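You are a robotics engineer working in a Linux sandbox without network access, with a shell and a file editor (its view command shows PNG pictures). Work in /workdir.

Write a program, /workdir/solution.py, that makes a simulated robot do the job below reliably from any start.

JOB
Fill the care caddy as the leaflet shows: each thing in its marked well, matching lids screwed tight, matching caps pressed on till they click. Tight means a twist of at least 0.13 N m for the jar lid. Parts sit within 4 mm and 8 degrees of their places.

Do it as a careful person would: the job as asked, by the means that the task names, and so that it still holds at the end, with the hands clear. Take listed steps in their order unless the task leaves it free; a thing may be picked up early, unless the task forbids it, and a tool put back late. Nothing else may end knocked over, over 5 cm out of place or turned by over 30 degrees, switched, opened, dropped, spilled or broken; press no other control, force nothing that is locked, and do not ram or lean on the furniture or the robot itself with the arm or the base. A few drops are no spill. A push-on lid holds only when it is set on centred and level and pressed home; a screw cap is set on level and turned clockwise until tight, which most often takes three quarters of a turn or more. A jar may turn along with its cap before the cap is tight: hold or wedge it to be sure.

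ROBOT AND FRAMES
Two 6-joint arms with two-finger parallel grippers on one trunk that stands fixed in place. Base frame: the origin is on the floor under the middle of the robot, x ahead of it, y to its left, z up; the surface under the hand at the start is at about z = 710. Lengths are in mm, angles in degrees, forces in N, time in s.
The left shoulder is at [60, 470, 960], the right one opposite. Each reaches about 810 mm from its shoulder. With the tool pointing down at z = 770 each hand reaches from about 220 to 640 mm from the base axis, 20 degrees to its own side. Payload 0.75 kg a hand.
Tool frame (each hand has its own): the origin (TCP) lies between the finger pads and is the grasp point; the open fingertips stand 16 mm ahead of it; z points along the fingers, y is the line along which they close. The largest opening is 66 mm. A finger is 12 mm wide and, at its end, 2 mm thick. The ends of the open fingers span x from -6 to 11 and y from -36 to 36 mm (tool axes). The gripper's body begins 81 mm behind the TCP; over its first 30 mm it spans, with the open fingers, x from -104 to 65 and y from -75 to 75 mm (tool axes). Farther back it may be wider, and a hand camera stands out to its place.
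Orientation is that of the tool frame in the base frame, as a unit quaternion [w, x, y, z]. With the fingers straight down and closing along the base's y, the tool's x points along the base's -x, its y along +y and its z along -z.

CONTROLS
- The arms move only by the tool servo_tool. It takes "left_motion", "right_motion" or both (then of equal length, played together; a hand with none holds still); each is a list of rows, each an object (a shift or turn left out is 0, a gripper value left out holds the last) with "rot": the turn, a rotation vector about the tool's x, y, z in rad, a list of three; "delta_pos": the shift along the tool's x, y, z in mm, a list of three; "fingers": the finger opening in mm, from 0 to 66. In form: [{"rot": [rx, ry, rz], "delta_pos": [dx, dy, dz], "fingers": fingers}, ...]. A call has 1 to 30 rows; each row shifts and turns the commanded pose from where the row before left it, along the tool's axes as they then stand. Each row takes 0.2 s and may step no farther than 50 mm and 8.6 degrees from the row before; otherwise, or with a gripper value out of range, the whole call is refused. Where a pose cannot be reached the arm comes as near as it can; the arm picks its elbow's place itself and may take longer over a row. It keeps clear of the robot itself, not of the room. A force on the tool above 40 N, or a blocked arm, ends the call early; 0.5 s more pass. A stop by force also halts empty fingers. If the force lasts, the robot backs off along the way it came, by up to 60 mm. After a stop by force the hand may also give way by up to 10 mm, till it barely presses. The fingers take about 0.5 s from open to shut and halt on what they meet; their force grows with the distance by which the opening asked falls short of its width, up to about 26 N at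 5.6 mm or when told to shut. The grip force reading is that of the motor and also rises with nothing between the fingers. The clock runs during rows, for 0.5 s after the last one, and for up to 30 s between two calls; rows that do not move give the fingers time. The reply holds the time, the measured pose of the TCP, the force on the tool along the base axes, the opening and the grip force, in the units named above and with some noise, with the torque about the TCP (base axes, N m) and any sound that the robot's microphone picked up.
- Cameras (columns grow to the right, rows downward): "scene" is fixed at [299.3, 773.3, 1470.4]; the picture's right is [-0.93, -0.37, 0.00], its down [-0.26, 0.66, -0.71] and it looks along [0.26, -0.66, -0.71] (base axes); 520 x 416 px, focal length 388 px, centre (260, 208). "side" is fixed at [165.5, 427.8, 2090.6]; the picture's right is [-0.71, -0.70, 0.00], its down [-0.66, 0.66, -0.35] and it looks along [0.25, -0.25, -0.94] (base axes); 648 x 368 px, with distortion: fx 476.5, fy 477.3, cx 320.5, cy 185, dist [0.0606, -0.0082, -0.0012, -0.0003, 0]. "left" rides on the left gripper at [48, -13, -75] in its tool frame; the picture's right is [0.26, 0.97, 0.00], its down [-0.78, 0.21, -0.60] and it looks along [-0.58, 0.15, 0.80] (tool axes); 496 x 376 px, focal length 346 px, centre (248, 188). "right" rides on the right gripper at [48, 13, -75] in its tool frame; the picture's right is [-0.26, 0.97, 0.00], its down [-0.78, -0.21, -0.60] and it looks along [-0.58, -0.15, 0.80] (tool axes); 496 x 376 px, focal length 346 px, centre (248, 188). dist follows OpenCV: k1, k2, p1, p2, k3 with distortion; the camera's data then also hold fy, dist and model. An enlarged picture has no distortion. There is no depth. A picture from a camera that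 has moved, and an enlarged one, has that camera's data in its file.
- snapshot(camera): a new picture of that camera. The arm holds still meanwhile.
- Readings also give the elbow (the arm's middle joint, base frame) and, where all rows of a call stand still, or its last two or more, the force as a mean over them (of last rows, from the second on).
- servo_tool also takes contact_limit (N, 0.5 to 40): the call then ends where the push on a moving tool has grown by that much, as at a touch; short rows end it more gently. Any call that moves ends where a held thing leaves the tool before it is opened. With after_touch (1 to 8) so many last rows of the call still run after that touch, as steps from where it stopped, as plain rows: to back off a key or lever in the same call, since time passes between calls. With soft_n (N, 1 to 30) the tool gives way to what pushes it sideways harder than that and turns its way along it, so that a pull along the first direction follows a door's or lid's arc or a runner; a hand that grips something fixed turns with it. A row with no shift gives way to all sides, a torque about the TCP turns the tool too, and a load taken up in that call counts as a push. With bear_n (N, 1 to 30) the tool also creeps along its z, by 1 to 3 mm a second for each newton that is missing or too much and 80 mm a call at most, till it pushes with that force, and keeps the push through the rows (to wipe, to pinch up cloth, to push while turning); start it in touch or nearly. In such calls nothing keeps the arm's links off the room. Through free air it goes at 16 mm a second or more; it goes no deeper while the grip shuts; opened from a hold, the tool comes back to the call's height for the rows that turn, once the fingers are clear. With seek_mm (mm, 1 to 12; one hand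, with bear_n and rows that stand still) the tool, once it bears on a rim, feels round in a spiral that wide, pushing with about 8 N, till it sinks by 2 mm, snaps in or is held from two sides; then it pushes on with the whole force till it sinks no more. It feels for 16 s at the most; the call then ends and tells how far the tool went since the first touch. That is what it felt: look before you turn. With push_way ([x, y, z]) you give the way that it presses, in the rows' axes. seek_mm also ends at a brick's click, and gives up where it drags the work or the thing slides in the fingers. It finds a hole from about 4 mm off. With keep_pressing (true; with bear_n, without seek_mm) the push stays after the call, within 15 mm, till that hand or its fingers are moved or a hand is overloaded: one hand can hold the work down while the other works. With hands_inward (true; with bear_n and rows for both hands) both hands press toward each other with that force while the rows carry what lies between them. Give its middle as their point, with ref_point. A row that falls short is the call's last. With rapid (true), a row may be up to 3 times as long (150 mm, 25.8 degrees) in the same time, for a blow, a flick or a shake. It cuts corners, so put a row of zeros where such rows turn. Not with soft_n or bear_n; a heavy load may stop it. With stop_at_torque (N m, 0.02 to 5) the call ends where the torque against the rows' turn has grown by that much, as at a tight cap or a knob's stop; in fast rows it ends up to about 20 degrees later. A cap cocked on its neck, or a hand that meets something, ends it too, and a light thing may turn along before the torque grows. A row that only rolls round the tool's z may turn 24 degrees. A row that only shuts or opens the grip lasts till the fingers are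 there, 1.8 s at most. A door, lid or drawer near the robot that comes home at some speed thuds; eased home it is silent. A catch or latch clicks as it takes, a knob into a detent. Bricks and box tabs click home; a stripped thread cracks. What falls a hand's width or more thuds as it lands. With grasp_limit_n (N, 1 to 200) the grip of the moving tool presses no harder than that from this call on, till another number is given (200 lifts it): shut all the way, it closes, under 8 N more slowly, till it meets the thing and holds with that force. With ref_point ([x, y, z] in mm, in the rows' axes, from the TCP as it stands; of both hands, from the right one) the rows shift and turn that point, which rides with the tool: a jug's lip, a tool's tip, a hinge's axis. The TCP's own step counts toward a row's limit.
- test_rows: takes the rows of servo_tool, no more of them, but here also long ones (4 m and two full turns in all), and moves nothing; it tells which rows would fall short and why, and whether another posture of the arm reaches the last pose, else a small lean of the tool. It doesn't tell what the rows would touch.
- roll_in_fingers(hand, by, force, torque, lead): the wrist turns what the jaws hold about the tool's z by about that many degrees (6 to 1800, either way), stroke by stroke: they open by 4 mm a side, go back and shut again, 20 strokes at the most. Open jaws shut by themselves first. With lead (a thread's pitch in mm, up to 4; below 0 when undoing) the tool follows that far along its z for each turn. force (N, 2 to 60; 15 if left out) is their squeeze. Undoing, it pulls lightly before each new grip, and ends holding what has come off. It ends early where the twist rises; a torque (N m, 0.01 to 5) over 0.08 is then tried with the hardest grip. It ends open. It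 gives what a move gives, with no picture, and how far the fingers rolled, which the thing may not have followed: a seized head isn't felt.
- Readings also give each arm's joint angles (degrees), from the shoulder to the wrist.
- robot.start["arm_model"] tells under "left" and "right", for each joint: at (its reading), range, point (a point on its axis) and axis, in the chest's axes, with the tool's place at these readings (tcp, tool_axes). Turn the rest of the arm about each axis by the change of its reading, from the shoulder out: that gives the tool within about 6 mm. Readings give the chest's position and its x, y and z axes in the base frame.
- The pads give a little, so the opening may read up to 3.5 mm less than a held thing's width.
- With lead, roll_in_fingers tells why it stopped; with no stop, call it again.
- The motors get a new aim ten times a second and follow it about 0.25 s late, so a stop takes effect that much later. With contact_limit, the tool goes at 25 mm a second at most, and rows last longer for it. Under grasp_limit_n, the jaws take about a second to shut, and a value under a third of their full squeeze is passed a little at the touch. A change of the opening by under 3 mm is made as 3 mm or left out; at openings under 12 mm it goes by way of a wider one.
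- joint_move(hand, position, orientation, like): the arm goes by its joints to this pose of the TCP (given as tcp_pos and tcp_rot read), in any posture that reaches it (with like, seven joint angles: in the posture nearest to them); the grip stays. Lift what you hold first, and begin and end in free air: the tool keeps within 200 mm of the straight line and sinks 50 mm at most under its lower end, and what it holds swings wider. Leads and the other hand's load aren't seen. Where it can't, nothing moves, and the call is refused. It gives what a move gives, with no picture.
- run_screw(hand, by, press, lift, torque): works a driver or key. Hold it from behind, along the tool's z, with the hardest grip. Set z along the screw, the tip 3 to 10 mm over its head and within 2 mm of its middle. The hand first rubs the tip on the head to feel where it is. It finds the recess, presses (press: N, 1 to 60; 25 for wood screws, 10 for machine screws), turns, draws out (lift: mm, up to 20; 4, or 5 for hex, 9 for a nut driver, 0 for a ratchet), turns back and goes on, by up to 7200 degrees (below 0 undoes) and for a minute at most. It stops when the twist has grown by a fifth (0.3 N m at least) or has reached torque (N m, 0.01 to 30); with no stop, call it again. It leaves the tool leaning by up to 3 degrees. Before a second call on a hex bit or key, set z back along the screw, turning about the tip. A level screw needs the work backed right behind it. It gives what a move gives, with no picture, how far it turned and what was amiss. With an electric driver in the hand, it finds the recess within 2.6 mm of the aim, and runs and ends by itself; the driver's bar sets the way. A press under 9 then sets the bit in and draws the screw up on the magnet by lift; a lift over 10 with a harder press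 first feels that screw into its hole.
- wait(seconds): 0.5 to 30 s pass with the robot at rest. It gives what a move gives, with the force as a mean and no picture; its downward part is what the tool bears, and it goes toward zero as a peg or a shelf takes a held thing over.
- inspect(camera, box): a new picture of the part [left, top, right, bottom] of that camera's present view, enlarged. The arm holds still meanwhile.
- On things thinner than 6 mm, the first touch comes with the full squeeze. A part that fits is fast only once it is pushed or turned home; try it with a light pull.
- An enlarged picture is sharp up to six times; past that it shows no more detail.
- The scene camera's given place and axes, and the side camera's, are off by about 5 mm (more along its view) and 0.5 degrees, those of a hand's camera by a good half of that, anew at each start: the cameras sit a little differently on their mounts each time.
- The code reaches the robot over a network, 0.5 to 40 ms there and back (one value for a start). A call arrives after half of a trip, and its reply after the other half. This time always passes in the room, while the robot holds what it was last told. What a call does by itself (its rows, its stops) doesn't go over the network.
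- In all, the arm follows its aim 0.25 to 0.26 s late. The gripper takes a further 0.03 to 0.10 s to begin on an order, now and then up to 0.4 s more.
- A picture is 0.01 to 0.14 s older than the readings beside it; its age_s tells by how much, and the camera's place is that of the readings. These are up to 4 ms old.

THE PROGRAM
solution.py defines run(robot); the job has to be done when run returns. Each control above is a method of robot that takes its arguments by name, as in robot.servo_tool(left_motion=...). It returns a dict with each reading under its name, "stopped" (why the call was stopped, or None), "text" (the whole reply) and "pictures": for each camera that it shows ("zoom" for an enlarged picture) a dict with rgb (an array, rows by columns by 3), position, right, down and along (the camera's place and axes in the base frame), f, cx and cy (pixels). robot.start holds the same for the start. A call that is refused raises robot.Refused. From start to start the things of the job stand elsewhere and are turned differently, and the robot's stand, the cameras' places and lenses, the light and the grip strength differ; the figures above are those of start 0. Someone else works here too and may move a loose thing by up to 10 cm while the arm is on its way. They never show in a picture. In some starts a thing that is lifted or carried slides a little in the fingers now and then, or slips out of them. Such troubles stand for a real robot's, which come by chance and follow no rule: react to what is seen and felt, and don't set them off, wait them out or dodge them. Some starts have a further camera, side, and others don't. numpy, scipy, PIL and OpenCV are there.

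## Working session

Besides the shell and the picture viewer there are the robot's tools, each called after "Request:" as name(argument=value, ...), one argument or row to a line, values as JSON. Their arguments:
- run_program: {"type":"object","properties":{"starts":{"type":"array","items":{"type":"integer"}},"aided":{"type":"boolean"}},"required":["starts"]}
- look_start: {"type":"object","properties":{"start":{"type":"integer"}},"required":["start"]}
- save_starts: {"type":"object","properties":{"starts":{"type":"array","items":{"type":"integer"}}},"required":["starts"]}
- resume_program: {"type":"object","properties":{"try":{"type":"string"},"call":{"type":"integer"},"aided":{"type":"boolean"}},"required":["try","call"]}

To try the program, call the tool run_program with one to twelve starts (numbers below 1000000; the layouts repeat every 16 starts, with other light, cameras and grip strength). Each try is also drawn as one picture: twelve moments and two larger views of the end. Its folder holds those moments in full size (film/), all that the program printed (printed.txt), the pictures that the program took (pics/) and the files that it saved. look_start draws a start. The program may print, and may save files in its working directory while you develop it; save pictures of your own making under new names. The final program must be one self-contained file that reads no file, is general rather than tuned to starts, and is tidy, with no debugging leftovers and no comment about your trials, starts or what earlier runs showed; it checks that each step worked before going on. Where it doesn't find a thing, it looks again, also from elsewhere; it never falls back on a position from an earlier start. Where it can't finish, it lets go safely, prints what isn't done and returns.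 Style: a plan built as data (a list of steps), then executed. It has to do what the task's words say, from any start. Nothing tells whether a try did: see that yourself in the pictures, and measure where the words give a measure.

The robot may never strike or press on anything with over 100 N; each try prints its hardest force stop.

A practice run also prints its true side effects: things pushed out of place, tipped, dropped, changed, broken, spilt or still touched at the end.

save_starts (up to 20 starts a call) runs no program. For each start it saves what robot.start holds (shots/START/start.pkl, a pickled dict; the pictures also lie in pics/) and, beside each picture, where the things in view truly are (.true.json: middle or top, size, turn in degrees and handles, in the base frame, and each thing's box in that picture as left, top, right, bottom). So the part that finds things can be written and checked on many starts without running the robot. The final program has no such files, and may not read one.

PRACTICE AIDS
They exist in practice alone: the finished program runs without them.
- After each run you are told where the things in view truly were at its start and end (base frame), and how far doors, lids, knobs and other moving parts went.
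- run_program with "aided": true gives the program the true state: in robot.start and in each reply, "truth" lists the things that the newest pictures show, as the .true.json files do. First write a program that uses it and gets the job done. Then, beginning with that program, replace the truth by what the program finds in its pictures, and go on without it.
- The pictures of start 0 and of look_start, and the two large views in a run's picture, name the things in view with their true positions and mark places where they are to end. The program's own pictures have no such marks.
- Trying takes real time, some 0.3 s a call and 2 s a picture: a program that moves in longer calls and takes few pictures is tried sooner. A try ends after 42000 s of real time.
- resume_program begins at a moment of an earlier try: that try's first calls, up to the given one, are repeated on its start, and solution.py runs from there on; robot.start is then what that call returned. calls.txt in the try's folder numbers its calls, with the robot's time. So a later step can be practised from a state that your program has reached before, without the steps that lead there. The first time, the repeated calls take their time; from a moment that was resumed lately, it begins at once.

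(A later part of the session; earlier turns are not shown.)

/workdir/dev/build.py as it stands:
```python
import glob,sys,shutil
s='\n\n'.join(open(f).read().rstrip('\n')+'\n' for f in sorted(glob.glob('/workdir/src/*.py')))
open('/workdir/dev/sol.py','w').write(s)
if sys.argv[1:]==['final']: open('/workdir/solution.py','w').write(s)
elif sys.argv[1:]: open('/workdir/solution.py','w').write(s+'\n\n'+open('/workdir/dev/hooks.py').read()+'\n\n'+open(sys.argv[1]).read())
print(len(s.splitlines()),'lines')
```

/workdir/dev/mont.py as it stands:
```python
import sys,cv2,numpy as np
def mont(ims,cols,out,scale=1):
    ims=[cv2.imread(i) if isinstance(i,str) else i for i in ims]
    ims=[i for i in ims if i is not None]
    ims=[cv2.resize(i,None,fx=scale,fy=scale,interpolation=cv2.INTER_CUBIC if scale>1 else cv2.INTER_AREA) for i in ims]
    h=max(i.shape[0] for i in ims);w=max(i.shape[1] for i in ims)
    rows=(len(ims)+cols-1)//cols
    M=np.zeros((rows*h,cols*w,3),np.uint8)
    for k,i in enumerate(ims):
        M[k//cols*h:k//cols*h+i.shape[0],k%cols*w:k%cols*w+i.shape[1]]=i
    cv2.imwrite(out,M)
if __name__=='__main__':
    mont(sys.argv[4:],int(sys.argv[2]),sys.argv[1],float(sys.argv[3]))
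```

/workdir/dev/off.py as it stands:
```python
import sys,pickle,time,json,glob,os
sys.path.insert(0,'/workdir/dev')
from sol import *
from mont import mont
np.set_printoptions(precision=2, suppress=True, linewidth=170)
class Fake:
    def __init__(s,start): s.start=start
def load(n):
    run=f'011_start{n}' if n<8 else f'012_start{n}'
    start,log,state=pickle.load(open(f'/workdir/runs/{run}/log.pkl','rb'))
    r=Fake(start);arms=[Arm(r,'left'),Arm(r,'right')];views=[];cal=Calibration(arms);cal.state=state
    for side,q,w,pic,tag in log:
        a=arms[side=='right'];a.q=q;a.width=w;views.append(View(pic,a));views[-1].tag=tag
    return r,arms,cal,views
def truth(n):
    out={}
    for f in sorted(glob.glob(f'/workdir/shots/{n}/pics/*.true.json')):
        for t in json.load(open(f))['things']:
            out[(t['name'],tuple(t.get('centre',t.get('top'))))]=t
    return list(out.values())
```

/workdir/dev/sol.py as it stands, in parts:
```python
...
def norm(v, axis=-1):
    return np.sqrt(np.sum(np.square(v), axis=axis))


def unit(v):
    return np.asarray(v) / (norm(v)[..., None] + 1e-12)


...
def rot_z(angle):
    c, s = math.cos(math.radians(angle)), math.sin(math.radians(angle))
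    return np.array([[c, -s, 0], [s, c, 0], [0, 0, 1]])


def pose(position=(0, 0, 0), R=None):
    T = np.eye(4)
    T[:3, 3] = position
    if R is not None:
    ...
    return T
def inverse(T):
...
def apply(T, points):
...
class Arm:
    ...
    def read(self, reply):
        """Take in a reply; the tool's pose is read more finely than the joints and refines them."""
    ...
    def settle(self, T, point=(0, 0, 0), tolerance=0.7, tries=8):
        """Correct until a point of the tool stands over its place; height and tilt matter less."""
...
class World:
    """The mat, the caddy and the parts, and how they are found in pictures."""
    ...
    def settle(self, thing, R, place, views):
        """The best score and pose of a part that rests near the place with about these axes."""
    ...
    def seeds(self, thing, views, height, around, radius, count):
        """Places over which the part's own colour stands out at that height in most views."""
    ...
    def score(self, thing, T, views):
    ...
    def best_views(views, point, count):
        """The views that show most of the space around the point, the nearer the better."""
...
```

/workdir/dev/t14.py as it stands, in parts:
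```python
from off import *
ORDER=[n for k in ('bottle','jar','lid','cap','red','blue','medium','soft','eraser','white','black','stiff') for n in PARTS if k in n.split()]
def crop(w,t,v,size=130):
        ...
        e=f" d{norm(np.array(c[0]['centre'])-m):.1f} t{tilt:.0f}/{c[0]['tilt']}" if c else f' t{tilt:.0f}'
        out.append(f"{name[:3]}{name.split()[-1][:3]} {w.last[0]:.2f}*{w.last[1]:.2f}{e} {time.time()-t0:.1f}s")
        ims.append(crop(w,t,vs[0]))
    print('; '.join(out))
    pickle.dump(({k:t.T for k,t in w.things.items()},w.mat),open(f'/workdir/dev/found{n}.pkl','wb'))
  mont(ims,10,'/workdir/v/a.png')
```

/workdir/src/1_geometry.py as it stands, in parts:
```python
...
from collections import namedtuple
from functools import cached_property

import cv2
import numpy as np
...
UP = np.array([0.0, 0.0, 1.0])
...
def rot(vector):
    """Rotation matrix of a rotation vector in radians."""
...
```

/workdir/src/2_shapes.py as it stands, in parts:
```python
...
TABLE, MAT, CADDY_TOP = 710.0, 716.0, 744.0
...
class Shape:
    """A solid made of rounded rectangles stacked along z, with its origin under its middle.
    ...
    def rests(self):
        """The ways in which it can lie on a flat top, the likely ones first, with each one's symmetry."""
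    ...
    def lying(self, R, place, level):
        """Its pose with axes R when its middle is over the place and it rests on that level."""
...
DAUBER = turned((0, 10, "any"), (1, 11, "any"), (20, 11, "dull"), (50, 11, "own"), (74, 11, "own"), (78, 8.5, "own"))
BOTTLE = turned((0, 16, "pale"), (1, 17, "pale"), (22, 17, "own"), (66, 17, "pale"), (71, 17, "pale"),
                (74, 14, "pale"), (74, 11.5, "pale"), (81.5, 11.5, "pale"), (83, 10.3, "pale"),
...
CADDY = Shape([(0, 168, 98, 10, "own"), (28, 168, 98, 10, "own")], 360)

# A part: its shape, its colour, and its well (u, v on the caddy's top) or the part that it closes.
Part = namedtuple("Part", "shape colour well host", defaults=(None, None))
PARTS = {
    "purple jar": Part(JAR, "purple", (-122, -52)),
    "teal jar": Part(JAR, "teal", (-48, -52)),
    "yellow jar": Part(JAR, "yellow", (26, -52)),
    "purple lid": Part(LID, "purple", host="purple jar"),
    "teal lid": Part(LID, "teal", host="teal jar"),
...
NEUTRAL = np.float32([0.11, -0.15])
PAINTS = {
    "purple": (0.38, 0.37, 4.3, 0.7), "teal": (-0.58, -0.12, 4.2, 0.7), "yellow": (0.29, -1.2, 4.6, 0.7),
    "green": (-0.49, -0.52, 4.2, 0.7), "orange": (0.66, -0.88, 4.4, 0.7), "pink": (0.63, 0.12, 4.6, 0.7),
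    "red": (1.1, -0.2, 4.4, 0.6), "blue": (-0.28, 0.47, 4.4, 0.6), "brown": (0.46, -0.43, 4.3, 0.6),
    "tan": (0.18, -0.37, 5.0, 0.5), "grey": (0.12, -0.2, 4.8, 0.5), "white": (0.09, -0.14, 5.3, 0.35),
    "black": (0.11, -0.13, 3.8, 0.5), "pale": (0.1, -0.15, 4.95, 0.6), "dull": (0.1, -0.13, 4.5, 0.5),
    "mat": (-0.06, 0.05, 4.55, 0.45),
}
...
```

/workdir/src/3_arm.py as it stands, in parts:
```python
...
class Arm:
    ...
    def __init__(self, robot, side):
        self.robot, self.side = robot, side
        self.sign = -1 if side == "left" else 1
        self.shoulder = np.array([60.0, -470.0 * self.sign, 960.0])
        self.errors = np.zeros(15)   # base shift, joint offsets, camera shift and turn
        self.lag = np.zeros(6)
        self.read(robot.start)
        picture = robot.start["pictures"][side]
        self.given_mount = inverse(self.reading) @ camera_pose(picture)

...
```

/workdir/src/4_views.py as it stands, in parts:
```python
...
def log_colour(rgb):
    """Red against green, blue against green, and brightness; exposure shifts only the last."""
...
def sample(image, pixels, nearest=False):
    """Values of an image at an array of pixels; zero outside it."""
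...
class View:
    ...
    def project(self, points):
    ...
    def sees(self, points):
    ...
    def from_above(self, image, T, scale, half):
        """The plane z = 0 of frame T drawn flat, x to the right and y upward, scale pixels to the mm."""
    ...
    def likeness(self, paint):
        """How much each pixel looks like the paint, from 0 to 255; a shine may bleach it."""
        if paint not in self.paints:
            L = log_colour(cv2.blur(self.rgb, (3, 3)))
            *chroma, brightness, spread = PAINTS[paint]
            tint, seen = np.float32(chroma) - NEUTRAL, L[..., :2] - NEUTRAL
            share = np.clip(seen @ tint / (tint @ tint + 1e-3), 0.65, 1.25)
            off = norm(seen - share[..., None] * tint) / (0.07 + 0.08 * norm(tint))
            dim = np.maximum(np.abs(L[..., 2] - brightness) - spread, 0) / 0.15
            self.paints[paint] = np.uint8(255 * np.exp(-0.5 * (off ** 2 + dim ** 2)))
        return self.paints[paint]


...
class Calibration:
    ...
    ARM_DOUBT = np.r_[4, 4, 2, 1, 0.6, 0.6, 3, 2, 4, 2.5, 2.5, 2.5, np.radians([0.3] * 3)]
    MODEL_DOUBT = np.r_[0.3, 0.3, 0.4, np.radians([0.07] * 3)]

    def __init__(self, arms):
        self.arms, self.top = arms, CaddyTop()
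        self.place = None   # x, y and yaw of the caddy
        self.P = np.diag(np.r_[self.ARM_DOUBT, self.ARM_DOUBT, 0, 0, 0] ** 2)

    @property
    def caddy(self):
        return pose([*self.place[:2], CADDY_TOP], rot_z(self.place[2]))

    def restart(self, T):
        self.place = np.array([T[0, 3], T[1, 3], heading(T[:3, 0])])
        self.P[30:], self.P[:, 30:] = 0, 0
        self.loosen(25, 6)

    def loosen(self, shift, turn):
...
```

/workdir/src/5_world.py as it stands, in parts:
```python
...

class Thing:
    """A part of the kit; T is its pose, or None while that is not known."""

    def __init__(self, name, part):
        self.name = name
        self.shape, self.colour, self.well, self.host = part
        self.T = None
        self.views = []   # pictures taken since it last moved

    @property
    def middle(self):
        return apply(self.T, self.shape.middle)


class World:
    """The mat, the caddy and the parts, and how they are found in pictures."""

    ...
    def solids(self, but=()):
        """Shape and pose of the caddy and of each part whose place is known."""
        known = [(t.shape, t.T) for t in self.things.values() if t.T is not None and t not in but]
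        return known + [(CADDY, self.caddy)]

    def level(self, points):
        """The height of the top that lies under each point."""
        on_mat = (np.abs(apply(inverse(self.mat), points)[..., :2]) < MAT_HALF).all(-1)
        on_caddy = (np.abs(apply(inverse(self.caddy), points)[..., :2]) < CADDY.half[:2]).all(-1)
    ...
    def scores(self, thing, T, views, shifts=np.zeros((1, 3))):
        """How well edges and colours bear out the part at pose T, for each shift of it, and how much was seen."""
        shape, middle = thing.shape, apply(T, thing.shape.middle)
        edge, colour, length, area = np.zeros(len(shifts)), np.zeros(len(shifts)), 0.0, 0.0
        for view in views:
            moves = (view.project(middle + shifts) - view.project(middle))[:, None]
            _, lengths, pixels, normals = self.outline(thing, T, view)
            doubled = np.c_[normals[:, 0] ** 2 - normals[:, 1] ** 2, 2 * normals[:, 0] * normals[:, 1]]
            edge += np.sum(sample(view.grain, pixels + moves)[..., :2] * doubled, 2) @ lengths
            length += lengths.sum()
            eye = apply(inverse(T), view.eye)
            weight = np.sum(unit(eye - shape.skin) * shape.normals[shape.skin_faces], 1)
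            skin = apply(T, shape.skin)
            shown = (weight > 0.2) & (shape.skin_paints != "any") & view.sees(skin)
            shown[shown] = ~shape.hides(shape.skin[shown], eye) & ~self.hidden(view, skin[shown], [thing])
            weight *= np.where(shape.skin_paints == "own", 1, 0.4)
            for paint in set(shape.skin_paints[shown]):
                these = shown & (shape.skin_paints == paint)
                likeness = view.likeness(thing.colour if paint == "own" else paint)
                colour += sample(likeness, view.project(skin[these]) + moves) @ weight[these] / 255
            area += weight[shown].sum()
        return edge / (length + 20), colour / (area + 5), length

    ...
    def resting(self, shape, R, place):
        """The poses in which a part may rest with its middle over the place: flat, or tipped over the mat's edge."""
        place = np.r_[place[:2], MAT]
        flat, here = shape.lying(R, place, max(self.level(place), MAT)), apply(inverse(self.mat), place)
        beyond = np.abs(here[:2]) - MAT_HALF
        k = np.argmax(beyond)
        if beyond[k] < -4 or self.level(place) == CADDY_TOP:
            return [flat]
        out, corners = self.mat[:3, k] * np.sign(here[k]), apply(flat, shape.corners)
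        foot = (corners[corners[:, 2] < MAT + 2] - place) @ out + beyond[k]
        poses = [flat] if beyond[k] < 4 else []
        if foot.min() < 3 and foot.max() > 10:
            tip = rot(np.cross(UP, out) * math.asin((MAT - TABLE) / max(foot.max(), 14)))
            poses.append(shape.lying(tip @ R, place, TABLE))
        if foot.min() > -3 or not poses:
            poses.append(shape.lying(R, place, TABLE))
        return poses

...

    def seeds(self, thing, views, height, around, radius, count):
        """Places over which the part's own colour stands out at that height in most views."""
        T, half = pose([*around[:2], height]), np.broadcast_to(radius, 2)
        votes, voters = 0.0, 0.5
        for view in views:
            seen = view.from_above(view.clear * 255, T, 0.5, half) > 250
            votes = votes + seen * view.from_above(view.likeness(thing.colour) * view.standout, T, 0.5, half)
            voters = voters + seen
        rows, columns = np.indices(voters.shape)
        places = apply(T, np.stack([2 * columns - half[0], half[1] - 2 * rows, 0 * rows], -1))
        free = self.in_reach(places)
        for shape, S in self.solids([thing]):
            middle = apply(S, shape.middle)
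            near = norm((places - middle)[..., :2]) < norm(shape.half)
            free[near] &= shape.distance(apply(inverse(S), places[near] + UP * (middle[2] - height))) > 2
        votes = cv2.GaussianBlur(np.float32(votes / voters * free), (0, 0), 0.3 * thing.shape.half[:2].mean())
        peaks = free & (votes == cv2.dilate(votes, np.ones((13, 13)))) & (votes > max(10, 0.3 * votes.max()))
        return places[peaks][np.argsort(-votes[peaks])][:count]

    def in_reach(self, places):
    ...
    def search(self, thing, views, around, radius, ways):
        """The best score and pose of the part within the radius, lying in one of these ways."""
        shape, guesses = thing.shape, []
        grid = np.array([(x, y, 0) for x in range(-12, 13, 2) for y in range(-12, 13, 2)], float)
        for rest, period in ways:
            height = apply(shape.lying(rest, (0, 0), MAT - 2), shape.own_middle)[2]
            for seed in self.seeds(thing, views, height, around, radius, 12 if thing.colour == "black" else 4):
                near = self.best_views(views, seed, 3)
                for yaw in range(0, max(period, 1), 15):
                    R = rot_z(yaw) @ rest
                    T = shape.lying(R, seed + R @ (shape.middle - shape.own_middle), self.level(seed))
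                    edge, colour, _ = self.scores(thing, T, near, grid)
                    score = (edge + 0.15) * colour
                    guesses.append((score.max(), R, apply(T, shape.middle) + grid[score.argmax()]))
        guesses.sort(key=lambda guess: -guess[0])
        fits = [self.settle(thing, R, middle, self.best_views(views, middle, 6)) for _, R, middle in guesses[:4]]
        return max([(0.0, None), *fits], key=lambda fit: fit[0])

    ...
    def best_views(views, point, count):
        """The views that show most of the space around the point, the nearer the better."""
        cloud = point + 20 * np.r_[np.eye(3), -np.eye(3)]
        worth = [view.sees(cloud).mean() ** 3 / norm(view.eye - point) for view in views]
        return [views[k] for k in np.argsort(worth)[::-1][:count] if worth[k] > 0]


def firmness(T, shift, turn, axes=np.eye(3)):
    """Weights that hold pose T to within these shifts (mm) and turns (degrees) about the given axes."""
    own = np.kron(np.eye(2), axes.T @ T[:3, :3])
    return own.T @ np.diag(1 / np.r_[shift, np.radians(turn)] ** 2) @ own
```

View /workdir/v/a.png

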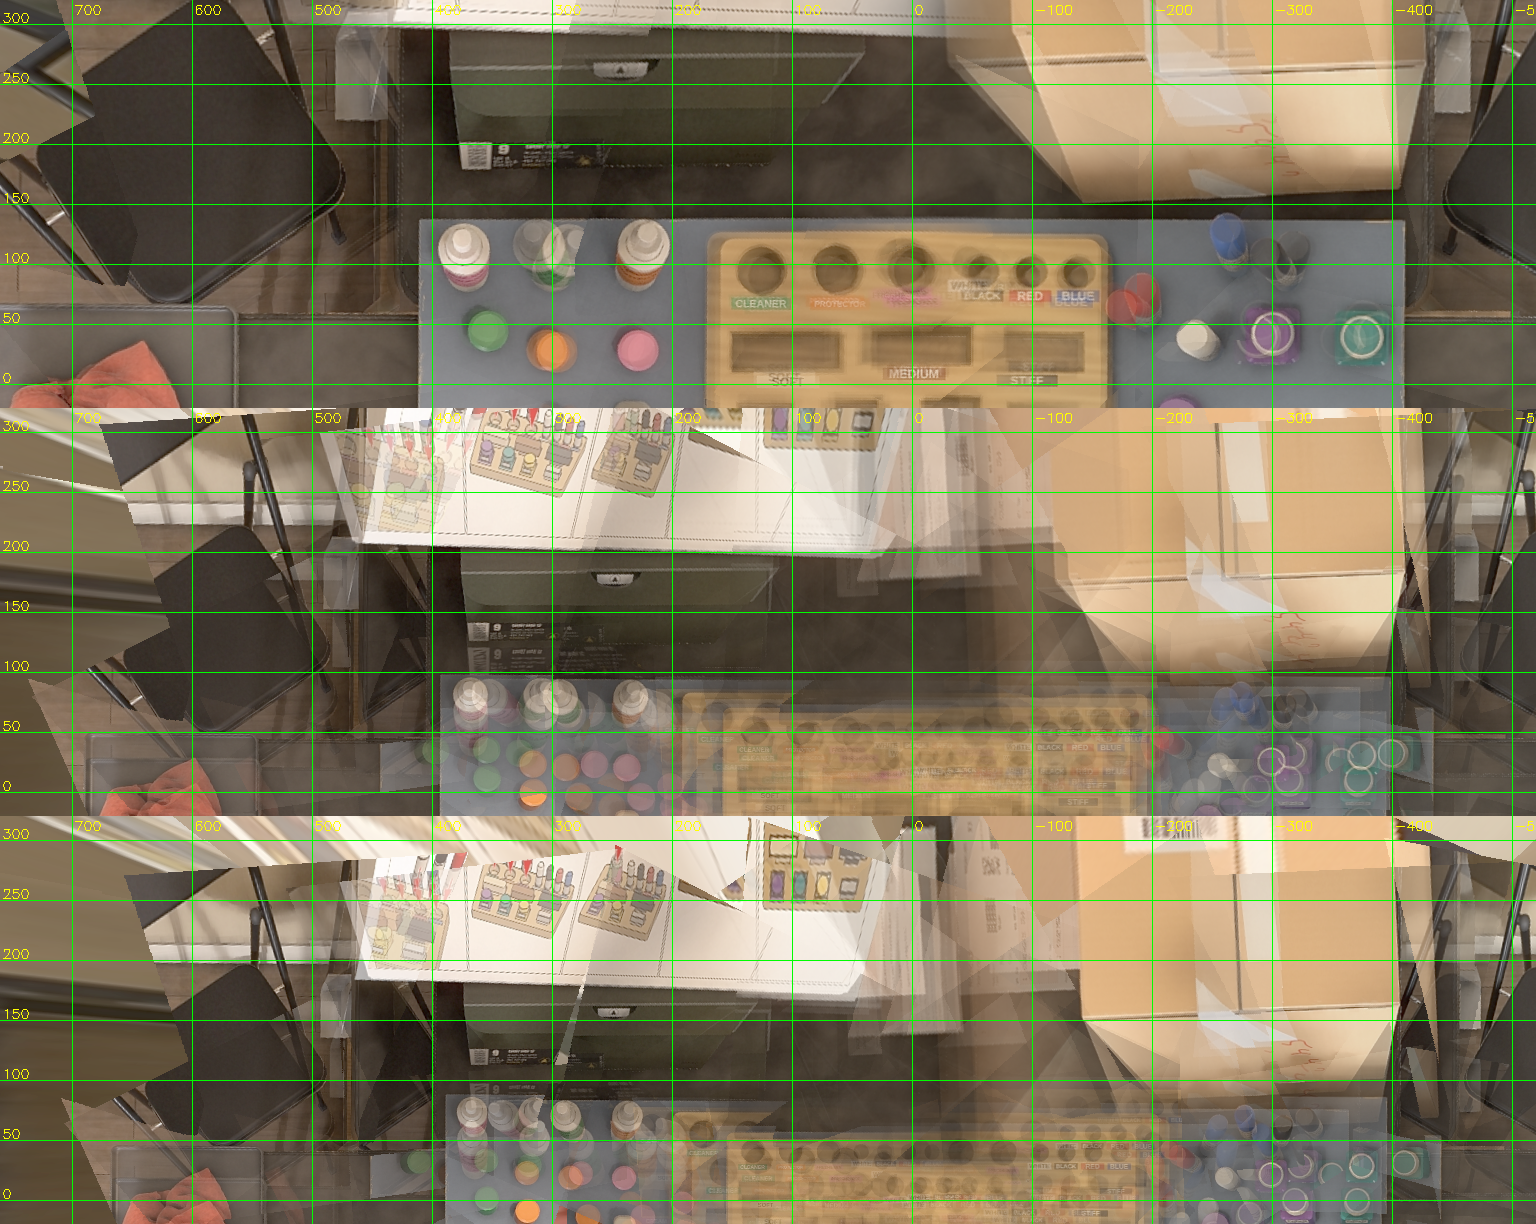

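```bash
cd /workdir && python3 - <<'EOF'
s=open('src/4_views.py').read()
s=s.replace('''            self.paints[paint] = np.uint8(255 * np.exp(-0.5 * (off ** 2 + dim ** 2)))
''','''            likeness = np.uint8(255 * np.exp(-0.5 * (off ** 2 + dim ** 2)))
            self.paints[paint] = cv2.morphologyEx(likeness, cv2.MORPH_CLOSE, np.ones((7, 7)))   # fills lettering
''')
open('src/4_views.py','w').write(s)
s=open('src/2_shapes.py').read()
s=s.replace('''
# A part: its shape''','''
# What stands around the mat: x and y ranges from the mat's middle, and the height over the table.
FURNITURE = [(Shape([(z, (x1 - x0) / 2, (y1 - y0) / 2, 1, "any") for z in (0, height)], 360),
              pose([(x0 + x1) / 2, (y0 + y1) / 2, TABLE - MAT]))
             for x0, x1, y0, y1, height in [(148, 400, -410, -138, 152),    # parcel
                                            (178, 400, 110, 380, 125),      # shoe box
                                            (198, 400, 15, 465, 400),       # leaflet
                                            (-190, 70, 560, 800, 25),       # tray
                                            (-170, 50, 590, 780, 70)]]      # cloth

# A part: its shape''')
open('src/2_shapes.py','w').write(s)
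s=open('src/5_world.py').read()
s=s.replace('''        """Shape and pose of the caddy and of each part whose place is known."""
        known = [(t.shape, t.T) for t in self.things.values() if t.T is not None and t not in but]
        return known + [(CADDY, self.caddy)]
''','''        """Shape and pose of the caddy and of each part whose place is known."""
        known = [(t.shape, t.T) for t in self.things.values() if t.T is not None and t not in but]
        return known + [(CADDY, self.caddy)]

    def furniture(self):
        return [(shape, self.mat @ T) for shape, T in FURNITURE] if self.mat is not None else []
''')
s=s.replace('''        free = self.in_reach(places)
        for shape, S in self.solids([thing]):''','''        free = self.in_reach(places)
        for shape, S in self.solids([thing]) + self.furniture():''')
s=s.replace('''            edge += np.sum(sample(view.grain, pixels + moves)[..., :2] * doubled, 2) @ lengths
            length += lengths.sum()
''','''            outward = normals * np.sign(np.sum((pixels - view.project(middle)) * normals, 1))[:, None]
            sides = lengths[:, None] * np.maximum(outward @ COMPASS, 0) ** 4
            along = np.sum(sample(view.grain, pixels + moves)[..., :2] * doubled, 2) @ sides / (sides.sum(0) + 0.1)
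            worth = np.minimum(sides.sum(0), 10)
            edge += np.sqrt(np.maximum(along, 0)) @ worth
            length += worth.sum()
''')
s=s.replace("return edge / (length + 20), colour / (area + 5), length","return (edge / (length + 3)) ** 2, colour / (area + 5), length / 80")
s=s.replace('''class Thing:''','''COMPASS = np.array([rot_z(45 * k)[:2, 0] for k in range(8)]).T


class Thing:''')
s=s.replace("score = (edge + 0.15) * colour","score = (edge + 0.05) * colour")
open('src/5_world.py','w').write(s)
EOF
python3 dev/build.py; cd dev; python3 t14.py 0 1 9
```

```text
1022 lines
start 0 mat [501.42  50.98] 0.0 0.8
clebot 0.61*0.82 d0.3 t0/0 1.7s; probot 0.69*0.86 d0.6 t0/0 0.9s; frebot 0.62*0.81 d0.4 t0/0 0.7s; purjar 0.66*0.81 d1.2 t0/0 1.1s; teajar 0.66*0.79 d1.1 t0/0 0.9s; yeljar 0.80*0.82 d1.4 t0/0 0.9s; purlid 0.82*0.94 t0 0.2s; tealid 0.70*0.93 t0 0.2s; yellid 0.81*0.85 t0 0.2s; grecap 0.67*0.84 d0.4 t0/0 0.2s; oracap 0.74*0.64 t0 0.3s; pincap 0.81*0.92 t0 0.3s; reddau 0.54*0.78 d0.4 t0/0 0.8s; bludau 0.75*0.93 d1.5 t0/0 0.6s; medbru 0.57*0.92 d0.9 t0/0 1.0s; sofbru 0.69*0.84 d0.6 t0/0 1.0s; sueera 0.65*0.89 d1.0 t8/8 1.0s; whidau 0.59*0.74 d0.7 t0/0 0.8s; bladau 0.56*0.56 d0.9 t0/0 0.9s; stibru 0.49*0.64 d0.5 t0/0 1.4s
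start 1 mat [501.3  -50.47] -0.5 0.6
clebot 0.60*0.67 d2.1 t0/0 1.3s; probot 0.73*0.75 d1.4 t0/0 0.9s; frebot 0.65*0.77 d1.3 t0/0 0.8s; purjar 0.66*0.76 d2.4 t0/0 0.8s; teajar 0.72*0.73 d1.8 t0/0 0.9s; yeljar 0.75*0.62 d2.3 t0/0 0.9s; purlid 0.67*0.86 t0 0.2s; tealid 0.46*0.81 t0 0.2s; yellid 0.64*0.85 t8 0.2s; grecap 0.61*0.75 d2.0 t0/0 0.3s; oracap 0.86*0.73 t0 0.3s; pincap 0.79*0.81 t0 0.2s; reddau 0.54*0.71 d3.8 t0/0 0.9s; bludau 0.56*0.71 d2.1 t0/0 0.7s; medbru 0.34*0.84 d7.6 t90/90 2.4s; sofbru 0.67*0.79 d1.5 t90/90 2.1s; sueera 0.61*0.72 d2.3 t0/0 1.1s; whidau 0.66*0.67 d2.4 t0/0 0.9s; bladau 0.54*0.51 d1.7 t0/0 4.0s; stibru 0.18*0.52 t0 4.8s
start 9 mat [502.39 150.75] 0.5 0.8
clebot 0.58*0.73 d2.3 t0/0 1.6s; probot 0.63*0.79 d1.9 t0/0 0.9s; frebot 0.55*0.52 d4.1 t90/90 1.5s; purjar 0.68*0.75 d1.6 t0/0 1.0s; teajar 0.66*0.78 d2.2 t0/0 1.0s; yeljar 0.83*0.74 d1.5 t0/0 0.9s; purlid 0.80*0.95 t0 0.2s; tealid 0.72*0.80 t9 0.3s; yellid 0.64*0.77 t0 0.2s; grecap 0.49*0.73 d2.5 t0/0 0.3s; oracap 0.83*0.74 t0 0.4s; pincap 0.75*0.95 t18 0.2s; reddau 0.67*0.90 d1.6 t0/0 1.0s; bludau 0.68*0.87 d1.1 t0/0 0.7s; medbru 0.39*0.68 d6.0 t0/0 2.4s; sofbru 0.67*0.95 d1.6 t0/0 1.3s; sueera 0.62*0.79 d1.7 t0/0 1.2s; whidau 0.67*0.61 d1.3 t0/0 0.9s; bladau 0.52*0.64 d1.2 t0/0 1.2s; stibru 0.48*0.96 d1.8 t90/90 5.0s/workdir/dev/sol.py:171: RuntimeWarning: Mean of empty slice.
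  self.own_middle = UP * self.skin[self.skin_paints == "own", 2].mean()
numpy/_core/_methods.py:144: RuntimeWarning: invalid value encountered in scalar divide
  ret = ret.dtype.type(ret / rcount)
```

```bash
cd /workdir && python3 - <<'EOF'
s=open('src/2_shapes.py').read()
s=s.replace('(y1 - y0) / 2, 1, "any")','(y1 - y0) / 2, 1, "own")')
open('src/2_shapes.py','w').write(s)
EOF
python3 dev/build.py; cd dev; cat > t16.py <<'EOF'
from off import *
from t14 import crop
ims=[]
for a in sys.argv[1:]:
    n,name=a.split(':');n=int(n);name=[k for k in PARTS if k.replace(' ','').startswith(name)][0]
    r,arms,cal,views=load(n);w=World(cal);F,w.mat=pickle.load(open(f'found{n}.pkl','rb'))
    for k,T in F.items(): w.things[k].T=T
    t=w.things[name];tr=truth(n);c=[x for x in tr if 'caddy' in x['name']][0]
    M=cal.caddy@inverse(pose([*c['centre'][:2],744],rot_z(c['yaw'])))
    c=[x for x in tr if x['name'].split()[0]==name.split()[0]]
    m=apply(M,c[0]['centre']) if c else t.middle
    for rest,p in t.shape.rests()[:2]:
        h=apply(t.shape.lying(rest,(0,0),714),t.shape.own_middle)[2]
        print(a,'seeds',(w.seeds(t,views,h,(450,70),(260,620),12)-m)[:,:2].round().astype(int).tolist())
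    if c and c[0]['tilt']<45:
        s,T=w.settle(t,M[:3,:3]@rot_z(c[0]['yaw']),m,w.best_views(views,m,6));print(' at truth',s,w.last,apply(T,t.shape.middle)-m)
        if norm(t.middle-m)>30: t.T=T
    vs=w.best_views(views,m,6);print(len(vs),[round(float(w.score(t,t.T,[v])),2) for v in vs])
    ims+=[crop(w,t,v,220) for v in vs]+[np.zeros((220,220,3),np.uint8)]*(6-len(vs))
mont(ims,6,'/workdir/v/a.png')
EOF
python3 t16.py 1:medium 9:medium 1:stiff 9:fresh
```

```text
1022 lines
1:medium seeds [[2, -10], [322, -534], [-128, 136], [314, -602], [254, -860], [258, 70], [320, 64], [-32, 138], [314, -698], [330, -898]]
1:medium seeds [[-2, 18], [250, 80], [258, -842], [324, 112], [332, -536], [-104, -624], [330, -476]]
6 [0.42, 0.31, 0.35, 0.22, 0.07, 0.1]
9:medium seeds [[-3, -18], [253, -524], [257, -676], [187, 102], [197, 184], [195, -812], [237, -58], [-61, 184]]
9:medium seeds [[-5, 14], [193, 184], [259, -514], [193, 102]]
 at truth 0.43749199246853965 (np.float64(0.5981252496078913), np.float64(0.7314387626259603)) [-2.05 -0.46 -0.25]
6 [0.24, 0.26, 0.23, 0.35, 0.26, 0.26]
1:stiff seeds [[296, 19], [82, 119], [-56, 169], [-4, 163], [-18, -735], [-20, 7], [18, 11], [72, -723], [-8, -677], [-6, -131], [160, -727], [188, 203]]
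1:stiff seeds [[308, 45], [-14, 223], [52, 151], [-14, -743], [96, 113], [-34, -779], [-20, 21], [164, -727], [0, -115], [70, -735], [180, -773], [-4, -683]]
 at truth 0.18116817315006345 (np.float64(0.4536370984840083), np.float64(0.39936807142868636)) [ 1.82  1.48 -0.58]
6 [0.1, 0.19, 0.09, 0.19, 0.18, 0.17]
9:fresh seeds [[94, -524], [-2, -12], [-144, 44]]
9:fresh seeds [[4, 8], [104, -522], [140, -504]]
6 [0.31, 0.22, 0.36, 0.16, 0.23, 0.24]
```

View /workdir/v/a.png

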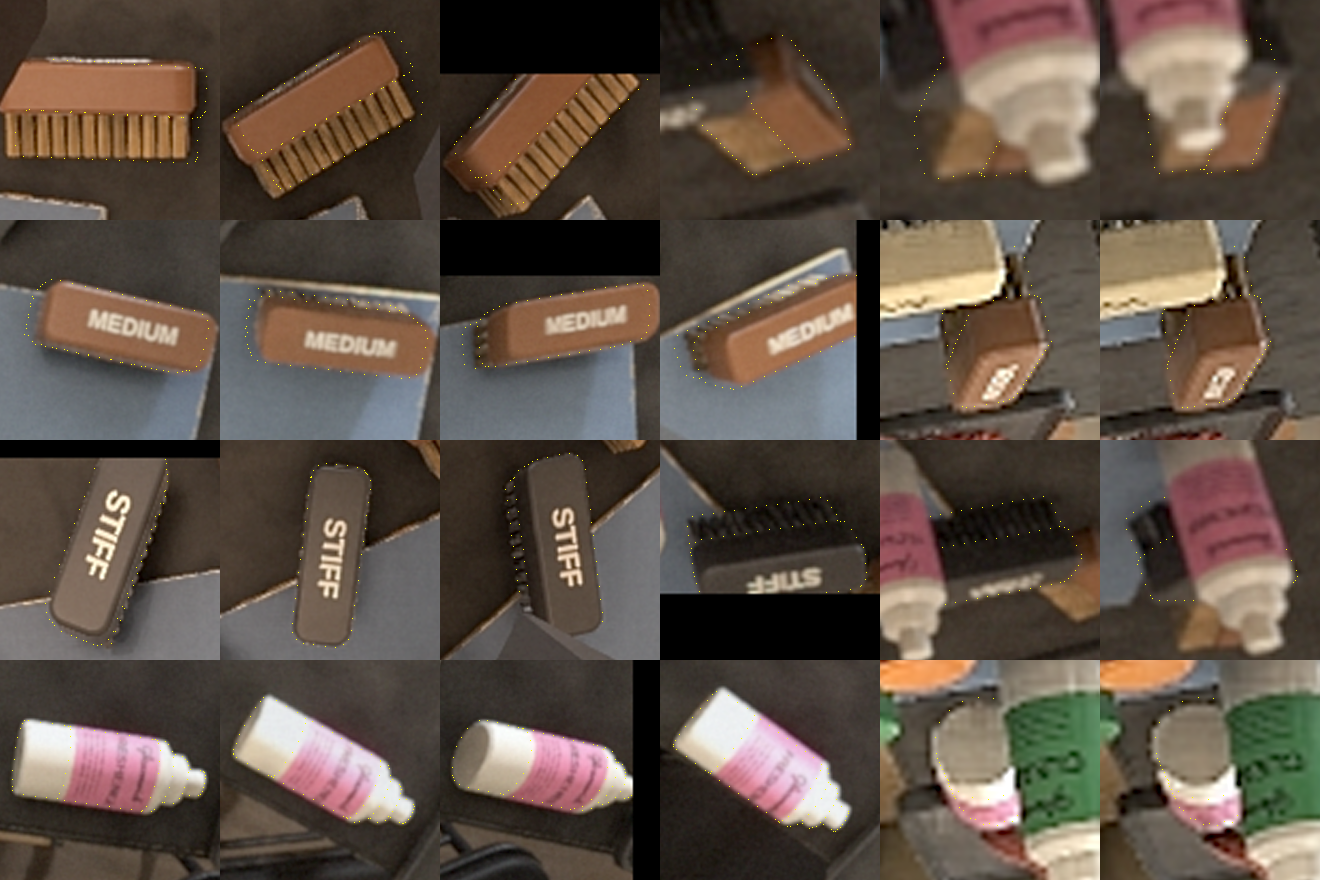

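```bash
cd /workdir && python3 - <<'EOF'
s=open('src/2_shapes.py').read()
s=s.replace('"black": (0.11, -0.13, 3.8, 0.5)','"black": (0.11, -0.13, 3.85, 0.65)')
s=s.replace('''    "mat": (-0.06, 0.05, 4.55, 0.45),''','''    "mat": (-0.06, 0.05, 4.55, 0.45), "wood": (0.305, -0.58, 4.85, 0.4),''')
s=s.replace('(1, 17, "pale"), (22, 17, "own")','(1, 17, "pale"), (25, 17, "own")')
open('src/2_shapes.py','w').write(s)
s=open('src/3_arm.py').read()
s=s.replace('''        self.lag = np.zeros(6)
        self.read(robot.start)''','''        self.cast = np.zeros(2, np.float32)   # the camera's colour cast
        self.lag = np.zeros(6)
        self.read(robot.start)''')
open('src/3_arm.py','w').write(s)
s=open('src/4_views.py').read()
s=s.replace("L[..., :2] - NEUTRAL\n","L[..., :2] - NEUTRAL - self.arm.cast\n")
s=s.replace('''    @property
    def state(self):''','''    def balance(self, view):
        """Take the camera's colour cast from the wood of the caddy."""
        points = apply(self.caddy, [(u, v, 0) for u in range(-160, 161, 4) for v in (-90, -22, 32, 94)])
        wood = log_colour(sample(view.rgb, view.project(points[view.sees(points)])))
        view.arm.cast = np.median(wood, 0)[:2] - np.float32(PAINTS["wood"][:2])

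    @property
    def state(self):''')
open('src/4_views.py','w').write(s)
s=open('src/5_world.py').read()
s=s.replace('''        votes, voters = 0.0, 0.5
        for view in views:
            seen = view.from_above(view.clear * 255, T, 0.5, half) > 250
            votes = votes + seen * view.from_above(view.likeness(thing.colour) * view.standout, T, 0.5, half)
            voters = voters + seen
        rows, columns = np.indices(voters.shape)
        places = apply(T, np.stack([2 * columns - half[0], half[1] - 2 * rows, 0 * rows], -1))
''','''        rows, columns = np.indices(half[::-1])
        places = apply(T, np.stack([2 * columns - half[0], half[1] - 2 * rows, 0 * rows], -1))
        votes, voters = 0.0, 0.2
        for view in views:
            steep = 1 / (1 + ((places[0, :, 0] - view.eye[0]) ** 2 + (places[:, :1, 1] - view.eye[1]) ** 2)
                         / (view.eye[2] - height) ** 2) ** 2
            weight = np.float32(steep) * (view.from_above(view.clear * 255, T, 0.5, half) > 250)
            votes = votes + weight * view.from_above(view.likeness(thing.colour) * view.standout, T, 0.5, half)
            voters = voters + weight
''')
s=s.replace('''        grid = np.array([(x, y, 0) for x in range(-12, 13, 2) for y in range(-12, 13, 2)], float)
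''','''        steps = np.linspace(-1, 1, 19) * max(12, 0.55 * shape.half[0])
        grid = np.array([(x, y, 0) for x in steps for y in steps])
''')
s=s.replace('''        worth = [view.sees(cloud).mean() ** 3 / norm(view.eye - point) for view in views]
        return [views[k] for k in np.argsort(worth)[::-1][:count] if worth[k] > 0]''','''        worth = [view.sees(cloud).mean() ** 3 * unit(view.eye - point)[2] / norm(view.eye - point) for view in views]
        return [views[k] for k in np.argsort(worth)[::-1][:count] if worth[k] > 0.25 * max(worth)]''')
open('src/5_world.py','w').write(s)
s=open('dev/off.py').read()
s=s.replace("    return r,arms,cal,views","    for a in arms: cal.balance([v for v in views if v.arm is a and v.tag=='cal'][1])\n    return r,arms,cal,views")
open('dev/off.py','w').write(s)
s=open('dev/t14.py').read()
s=s.replace('''        out.append(f"{name[:3]}''','''        if s<0.36 or (c and norm(np.array(c[0]['centre'])-m)>3.5) or (c and abs(tilt-c[0]['tilt'])>2.5) or (not c and (tilt>2 or t.host is None)): out.append(f"{name[:3]}''')
s=s.replace("mont(ims,10,'/workdir/v/a.png')","mont(ims,20,f'/workdir/v/a{sys.argv[1]}.png',.6)")
open('dev/t14.py','w').write(s)
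EOF
python3 dev/build.py; cd dev; export OMP_NUM_THREADS=1 OPENBLAS_NUM_THREADS=1; python3 t14.py 0 1 2 3 4 5 6 7 > /tmp/o1 & python3 t14.py 8 9 10 11 12 13 14 15 > /tmp/o2; wait; cat /tmp/o1 /tmp/o2; python3 mont.py ../v/a.png 1 1 ../v/a0.png ../v/a8.png
```

```text
1032 lines
start 0 mat [501.42  48.98] 0.0 1.2
bladau 0.56*0.61 d0.5 t0/0 1.3s; stibru 0.48*0.76 d0.7 t9/0 2.1s
start 1 mat [501.3  -50.47] -0.5 1.0
reddau 0.69*0.84 d3.9 t0/0 0.8s; bladau 0.56*0.60 d1.7 t0/0 1.1s; stibru 0.47*0.67 d3.0 t8/7 2.2s
start 2 mat [502.57   0.72] -0.1 1.0
medbru 0.62*0.89 d1.6 t8/11 1.5s; stibru 0.50*0.65 d0.7 t0/0 1.9s
start 3 mat [501.75  51.15] -0.2 0.9
bladau 0.56*0.56 d0.2 t0/0 1.2s; stibru 0.59*0.59 d0.9 t0/0 2.3s
start 4 mat [502.02 150.82] -0.0 1.0
grecap 0.75*0.79 d2.0 t13/17 0.3s; bladau 0.14*0.72 t90 5.2s; stibru 0.44*0.77 d0.8 t7/7 2.1s
start 5 mat [501.25 149.3 ] 0.1 1.0
frebot 0.74*0.40 d0.4 t0/0 1.3s; yellid 0.85*0.96 t10 0.3s; bladau 0.15*0.77 t0 5.1s; stibru 0.24*0.81 d4.0 t0/0 6.5s
start 6 mat [502.44   0.33] -0.1 1.0
teajar 0.78*0.87 d1.3 t11/14 1.1s; tealid 0.71*0.91 t10 0.2s; bladau 0.57*0.58 d0.5 t0/0 1.3s; stibru 0.48*0.68 d0.7 t0/0 2.4s
start 7 mat [501.54   0.39] -0.1 1.0
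tealid 0.77*0.83 t12 0.2s; bladau 0.57*0.58 d0.3 t0/0 1.2s; stibru 0.35*0.71 d0.9 t5/5 6.5s
start 8 mat [501.07  49.77] -0.1 1.2
yellid 0.84*0.86 t12 0.4s; oracap 0.85*0.86 t14 0.3s
start 9 mat [502.39 150.75] 0.5 1.0
frebot 0.63*0.54 d4.2 t90/90 1.9s; tealid 0.71*0.79 t9 0.3s; pincap 0.79*0.92 t19 0.3s; bladau 0.22*0.86 t0 5.1s
start 10 mat [501.02  -0.23] -0.0 1.0
tealid 0.72*0.92 t11 0.3s; stibru 0.40*0.70 d3.4 t0/0 6.6s
start 11 mat [501.94  49.59] -0.1 1.0
bladau 0.51*0.69 d0.7 t0/0 1.2s
start 12 mat [502.34  -0.17] 0.2 1.0
purlid 0.75*0.96 t15 0.3s
start 13 mat [552.2   49.78] -0.0 0.9
yeljar 0.69*0.73 d3.0 t10/13 1.0s; grecap 0.68*0.86 d1.3 t15/21 0.2s; bladau 0.22*0.91 t90 5.6s
start 14 mat [501.35  49.64] 0.2 1.0
bladau 0.51*0.67 d0.3 t0/0 1.0s
start 15 mat [500.66 -50.09] 0.1 0.9
frebot 0.64*0.93 d4.6 t90/90 1.6s; medbru 0.36*0.83 d4.8 t9/10 3.4s; stibru 0.45*0.77 d2.7 t4/5 2.9s
```

View /workdir/v/a.png

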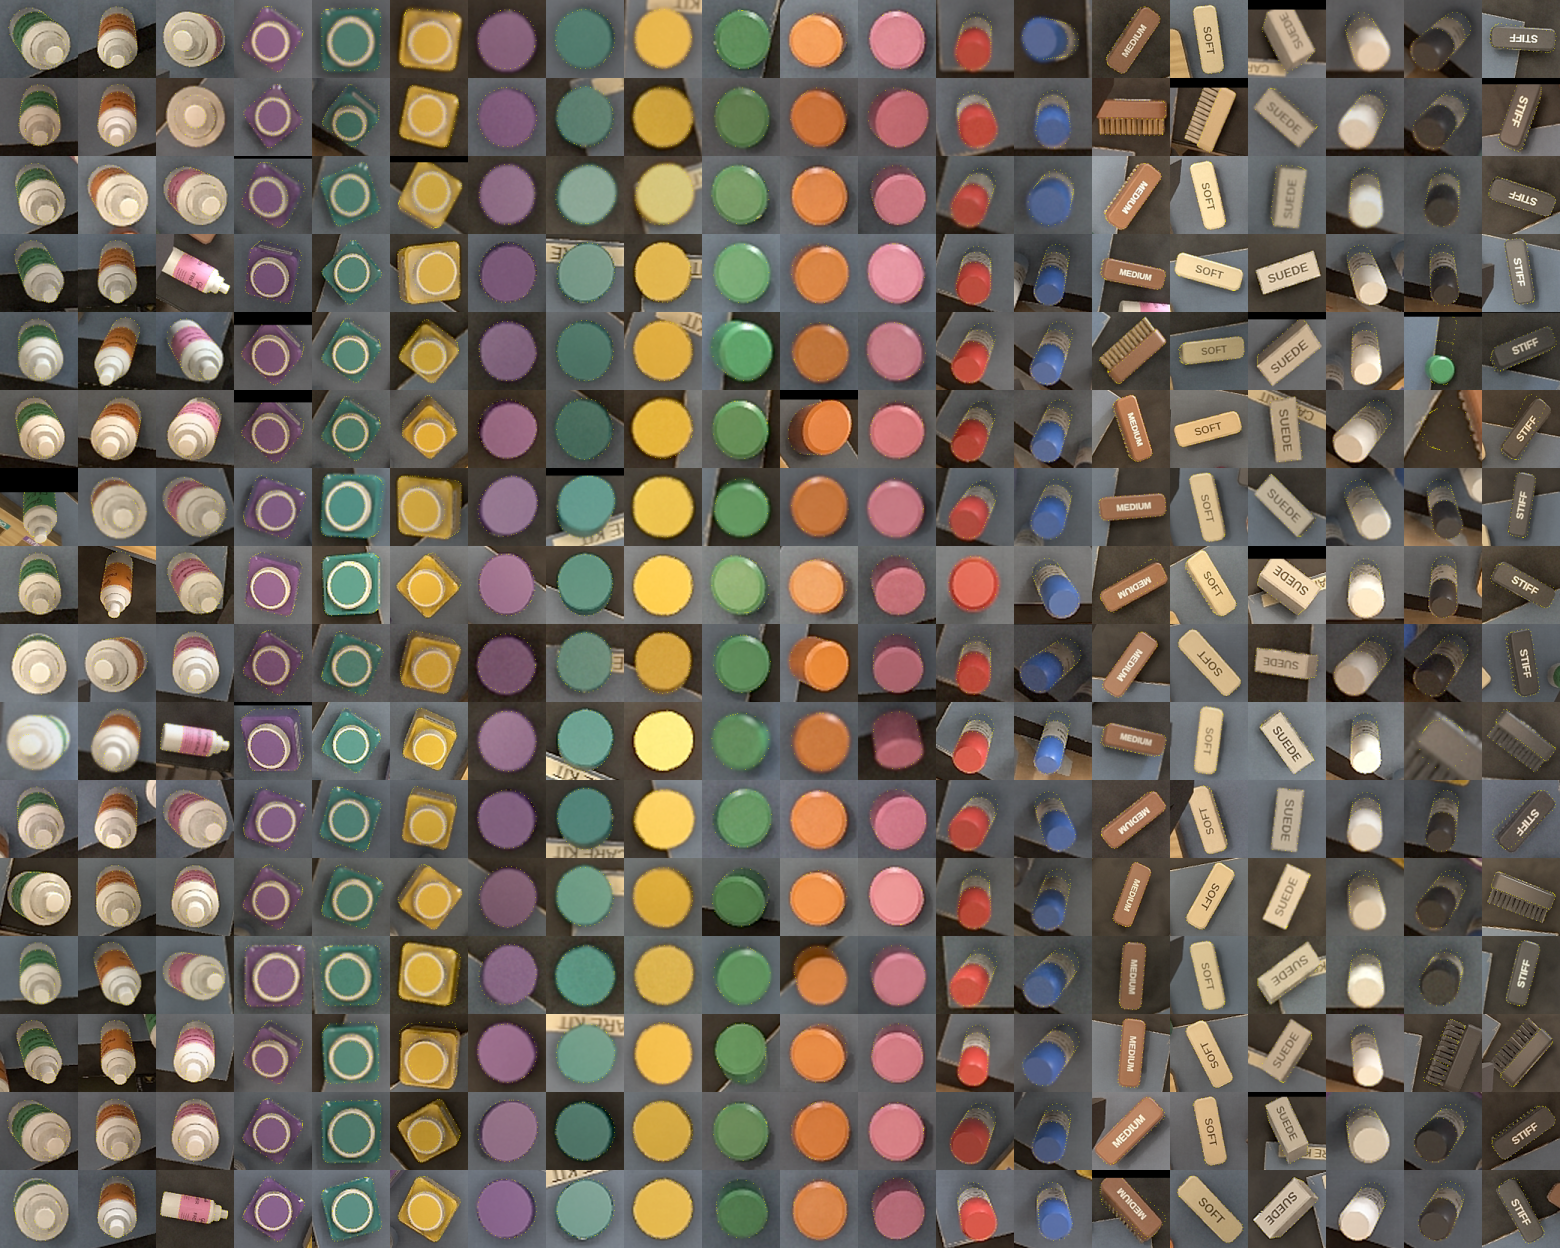

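```bash
cd /workdir && python3 - <<'EOF'
s=open('src/2_shapes.py').read()
s=s.replace('''        self.own_middle = UP * self.skin[self.skin_paints == "own", 2].mean()
''','''        self.patches = {paint: UP * self.skin[self.skin_paints == paint, 2].mean()
                        for paint in ("own", "dull") if paint in self.skin_paints}
''')
open('src/2_shapes.py','w').write(s)
s=open('src/5_world.py').read()
s=s.replace('''        for rest, period in ways:
            height = apply(shape.lying(rest, (0, 0), MAT - 2), shape.own_middle)[2]
            for seed in self.seeds(thing, views, height, around, radius, 12 if thing.colour == "black" else 4):
''','''        for (rest, period), (paint, patch) in product(ways, shape.patches.items()):
            height = apply(shape.lying(rest, (0, 0), MAT - 2), patch)[2]
            for seed in self.seeds(thing, thing.paint(paint), views, height, around, radius):
''')
s=s.replace("(shape.middle - shape.own_middle)","(shape.middle - patch)")
s=s.replace('''    def seeds(self, thing, views, height, around, radius, count):
        """Places over which the part's own colour stands out at that height in most views."""''','''    def seeds(self, thing, paint, views, height, around, radius):
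        """Free places over which the paint stands out at that height in most views."""''')
s=s.replace("view.likeness(thing.colour) * view.standout","view.likeness(paint) * view.standout")
s=s.replace("[np.argsort(-votes[peaks])][:count]",'[np.argsort(-votes[peaks])][:12 if paint in ("black", "dull") else 4]')
s=s.replace('''view.likeness(thing.colour if paint == "own" else paint)''','''view.likeness(thing.paint(paint))''')
s=s.replace('''        return apply(self.T, self.shape.middle)
''','''        return apply(self.T, self.shape.middle)

    def paint(self, name):
        return self.colour if name == "own" else name
''')
s=s.replace('''            tip = rot(np.cross(UP, out) * math.asin((MAT - TABLE) / max(foot.max(), 14)))
            poses.append(shape.lying(tip @ R, place, TABLE))
''','''            tip, rise = 0.0, apply(flat, shape.middle)[2] - MAT
            for _ in range(4):
                tip = math.atan2(MAT - TABLE, max(foot.max() * math.cos(tip) - rise * math.sin(tip), 0.8 * np.ptp(foot) / 2))
            poses.append(shape.lying(rot(np.cross(UP, out) * tip) @ R, place, TABLE))
''')
s=s[:s.index('def firmness')]+'''def firmness(T, shift, turn, axes=np.eye(3), pivot=np.zeros(3)):
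    """Weights that hold pose T within these shifts (mm) of its pivot and turns (degrees) about the axes."""
    own = np.kron(np.eye(2), axes.T @ T[:3, :3])
    own[:3, 3:] = own[:3, :3] @ np.cross(np.eye(3), pivot).T
    return own.T @ np.diag(1 / np.r_[shift, np.radians(turn)] ** 2) @ own
'''
open('src/5_world.py','w').write(s)
s=open('src/1_geometry.py').read()
s=s.replace("from functools import cached_property\n","from functools import cached_property\nfrom itertools import product\n")
open('src/1_geometry.py','w').write(s)
s=open('dev/t14.py').read()
s=s.replace("'white','black','stiff'","'white','stiff','black'")
open('dev/t14.py','w').write(s)
EOF
python3 dev/build.py; cd dev; export OMP_NUM_THREADS=1 OPENBLAS_NUM_THREADS=1; python3 t14.py 0 1 2 3 4 5 6 7 > /tmp/o1 & python3 t14.py 8 9 10 11 12 13 14 15 > /tmp/o2; wait; cat /tmp/o1 /tmp/o2 | sed 's/mat .*//' | tr '\n' ' ' | sed 's/start/\nstart/g'
```

```text
1040 lines

start 0  stibru 0.47*0.75 d0.9 t10/0 3.2s; bladau 0.56*0.61 d0.5 t0/0 1.2s 
start 1  reddau 0.69*0.84 d3.9 t0/0 2.2s; stibru 0.47*0.67 d2.9 t8/7 3.6s; bladau 0.56*0.60 d1.7 t0/0 1.2s 
start 2  stibru 0.50*0.65 d0.7 t0/0 3.5s 
start 3  stibru 0.59*0.59 d0.9 t0/0 2.9s; bladau 0.56*0.56 d0.2 t0/0 1.2s 
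start 4  stibru 0.44*0.77 d0.8 t7/7 3.0s; bladau 0.54*0.61 d0.3 t0/0 1.0s 
start 5  frebot 0.74*0.40 d0.4 t0/0 1.7s; yellid 0.85*0.96 t11 0.4s; stibru 0.24*0.81 d4.0 t0/0 7.6s; bladau 0.56*0.58 d0.5 t0/0 1.1s 
start 6  tealid 0.71*0.91 t11 0.3s; stibru 0.48*0.68 d0.7 t0/0 3.2s; bladau 0.57*0.58 d0.5 t0/0 1.2s 
start 7  tealid 0.77*0.83 t13 0.3s; stibru 0.36*0.71 d0.9 t5/5 7.9s; bladau 0.57*0.58 d0.3 t0/0 1.0s 
start 8  yellid 0.85*0.86 t13 0.4s; oracap 0.86*0.86 t15 0.3s 
start 9  frebot 0.63*0.54 d4.2 t90/90 2.3s; tealid 0.71*0.79 t9 0.4s; pincap 0.80*0.92 t21 0.4s; bladau 0.52*0.66 d1.2 t0/0 1.3s 
start 10  tealid 0.72*0.92 t11 0.4s; stibru 0.40*0.70 d3.4 t0/0 7.4s 
start 11  bladau 0.52*0.69 d0.8 t0/0 1.1s 
start 12  purlid 0.75*0.96 t17 0.3s 
start 13  grecap 0.70*0.87 d0.9 t18/21 0.3s; bladau 0.61*0.51 d0.4 t0/0 1.1s 
start 14  bladau 0.51*0.67 d0.3 t0/0 1.3s 
start 15  frebot 0.64*0.93 d4.6 t90/90 2.2s; medbru 0.36*0.82 d4.5 t9/10 4.0s; stibru 0.45*0.77 d2.7 t4/5 3.5s 
```

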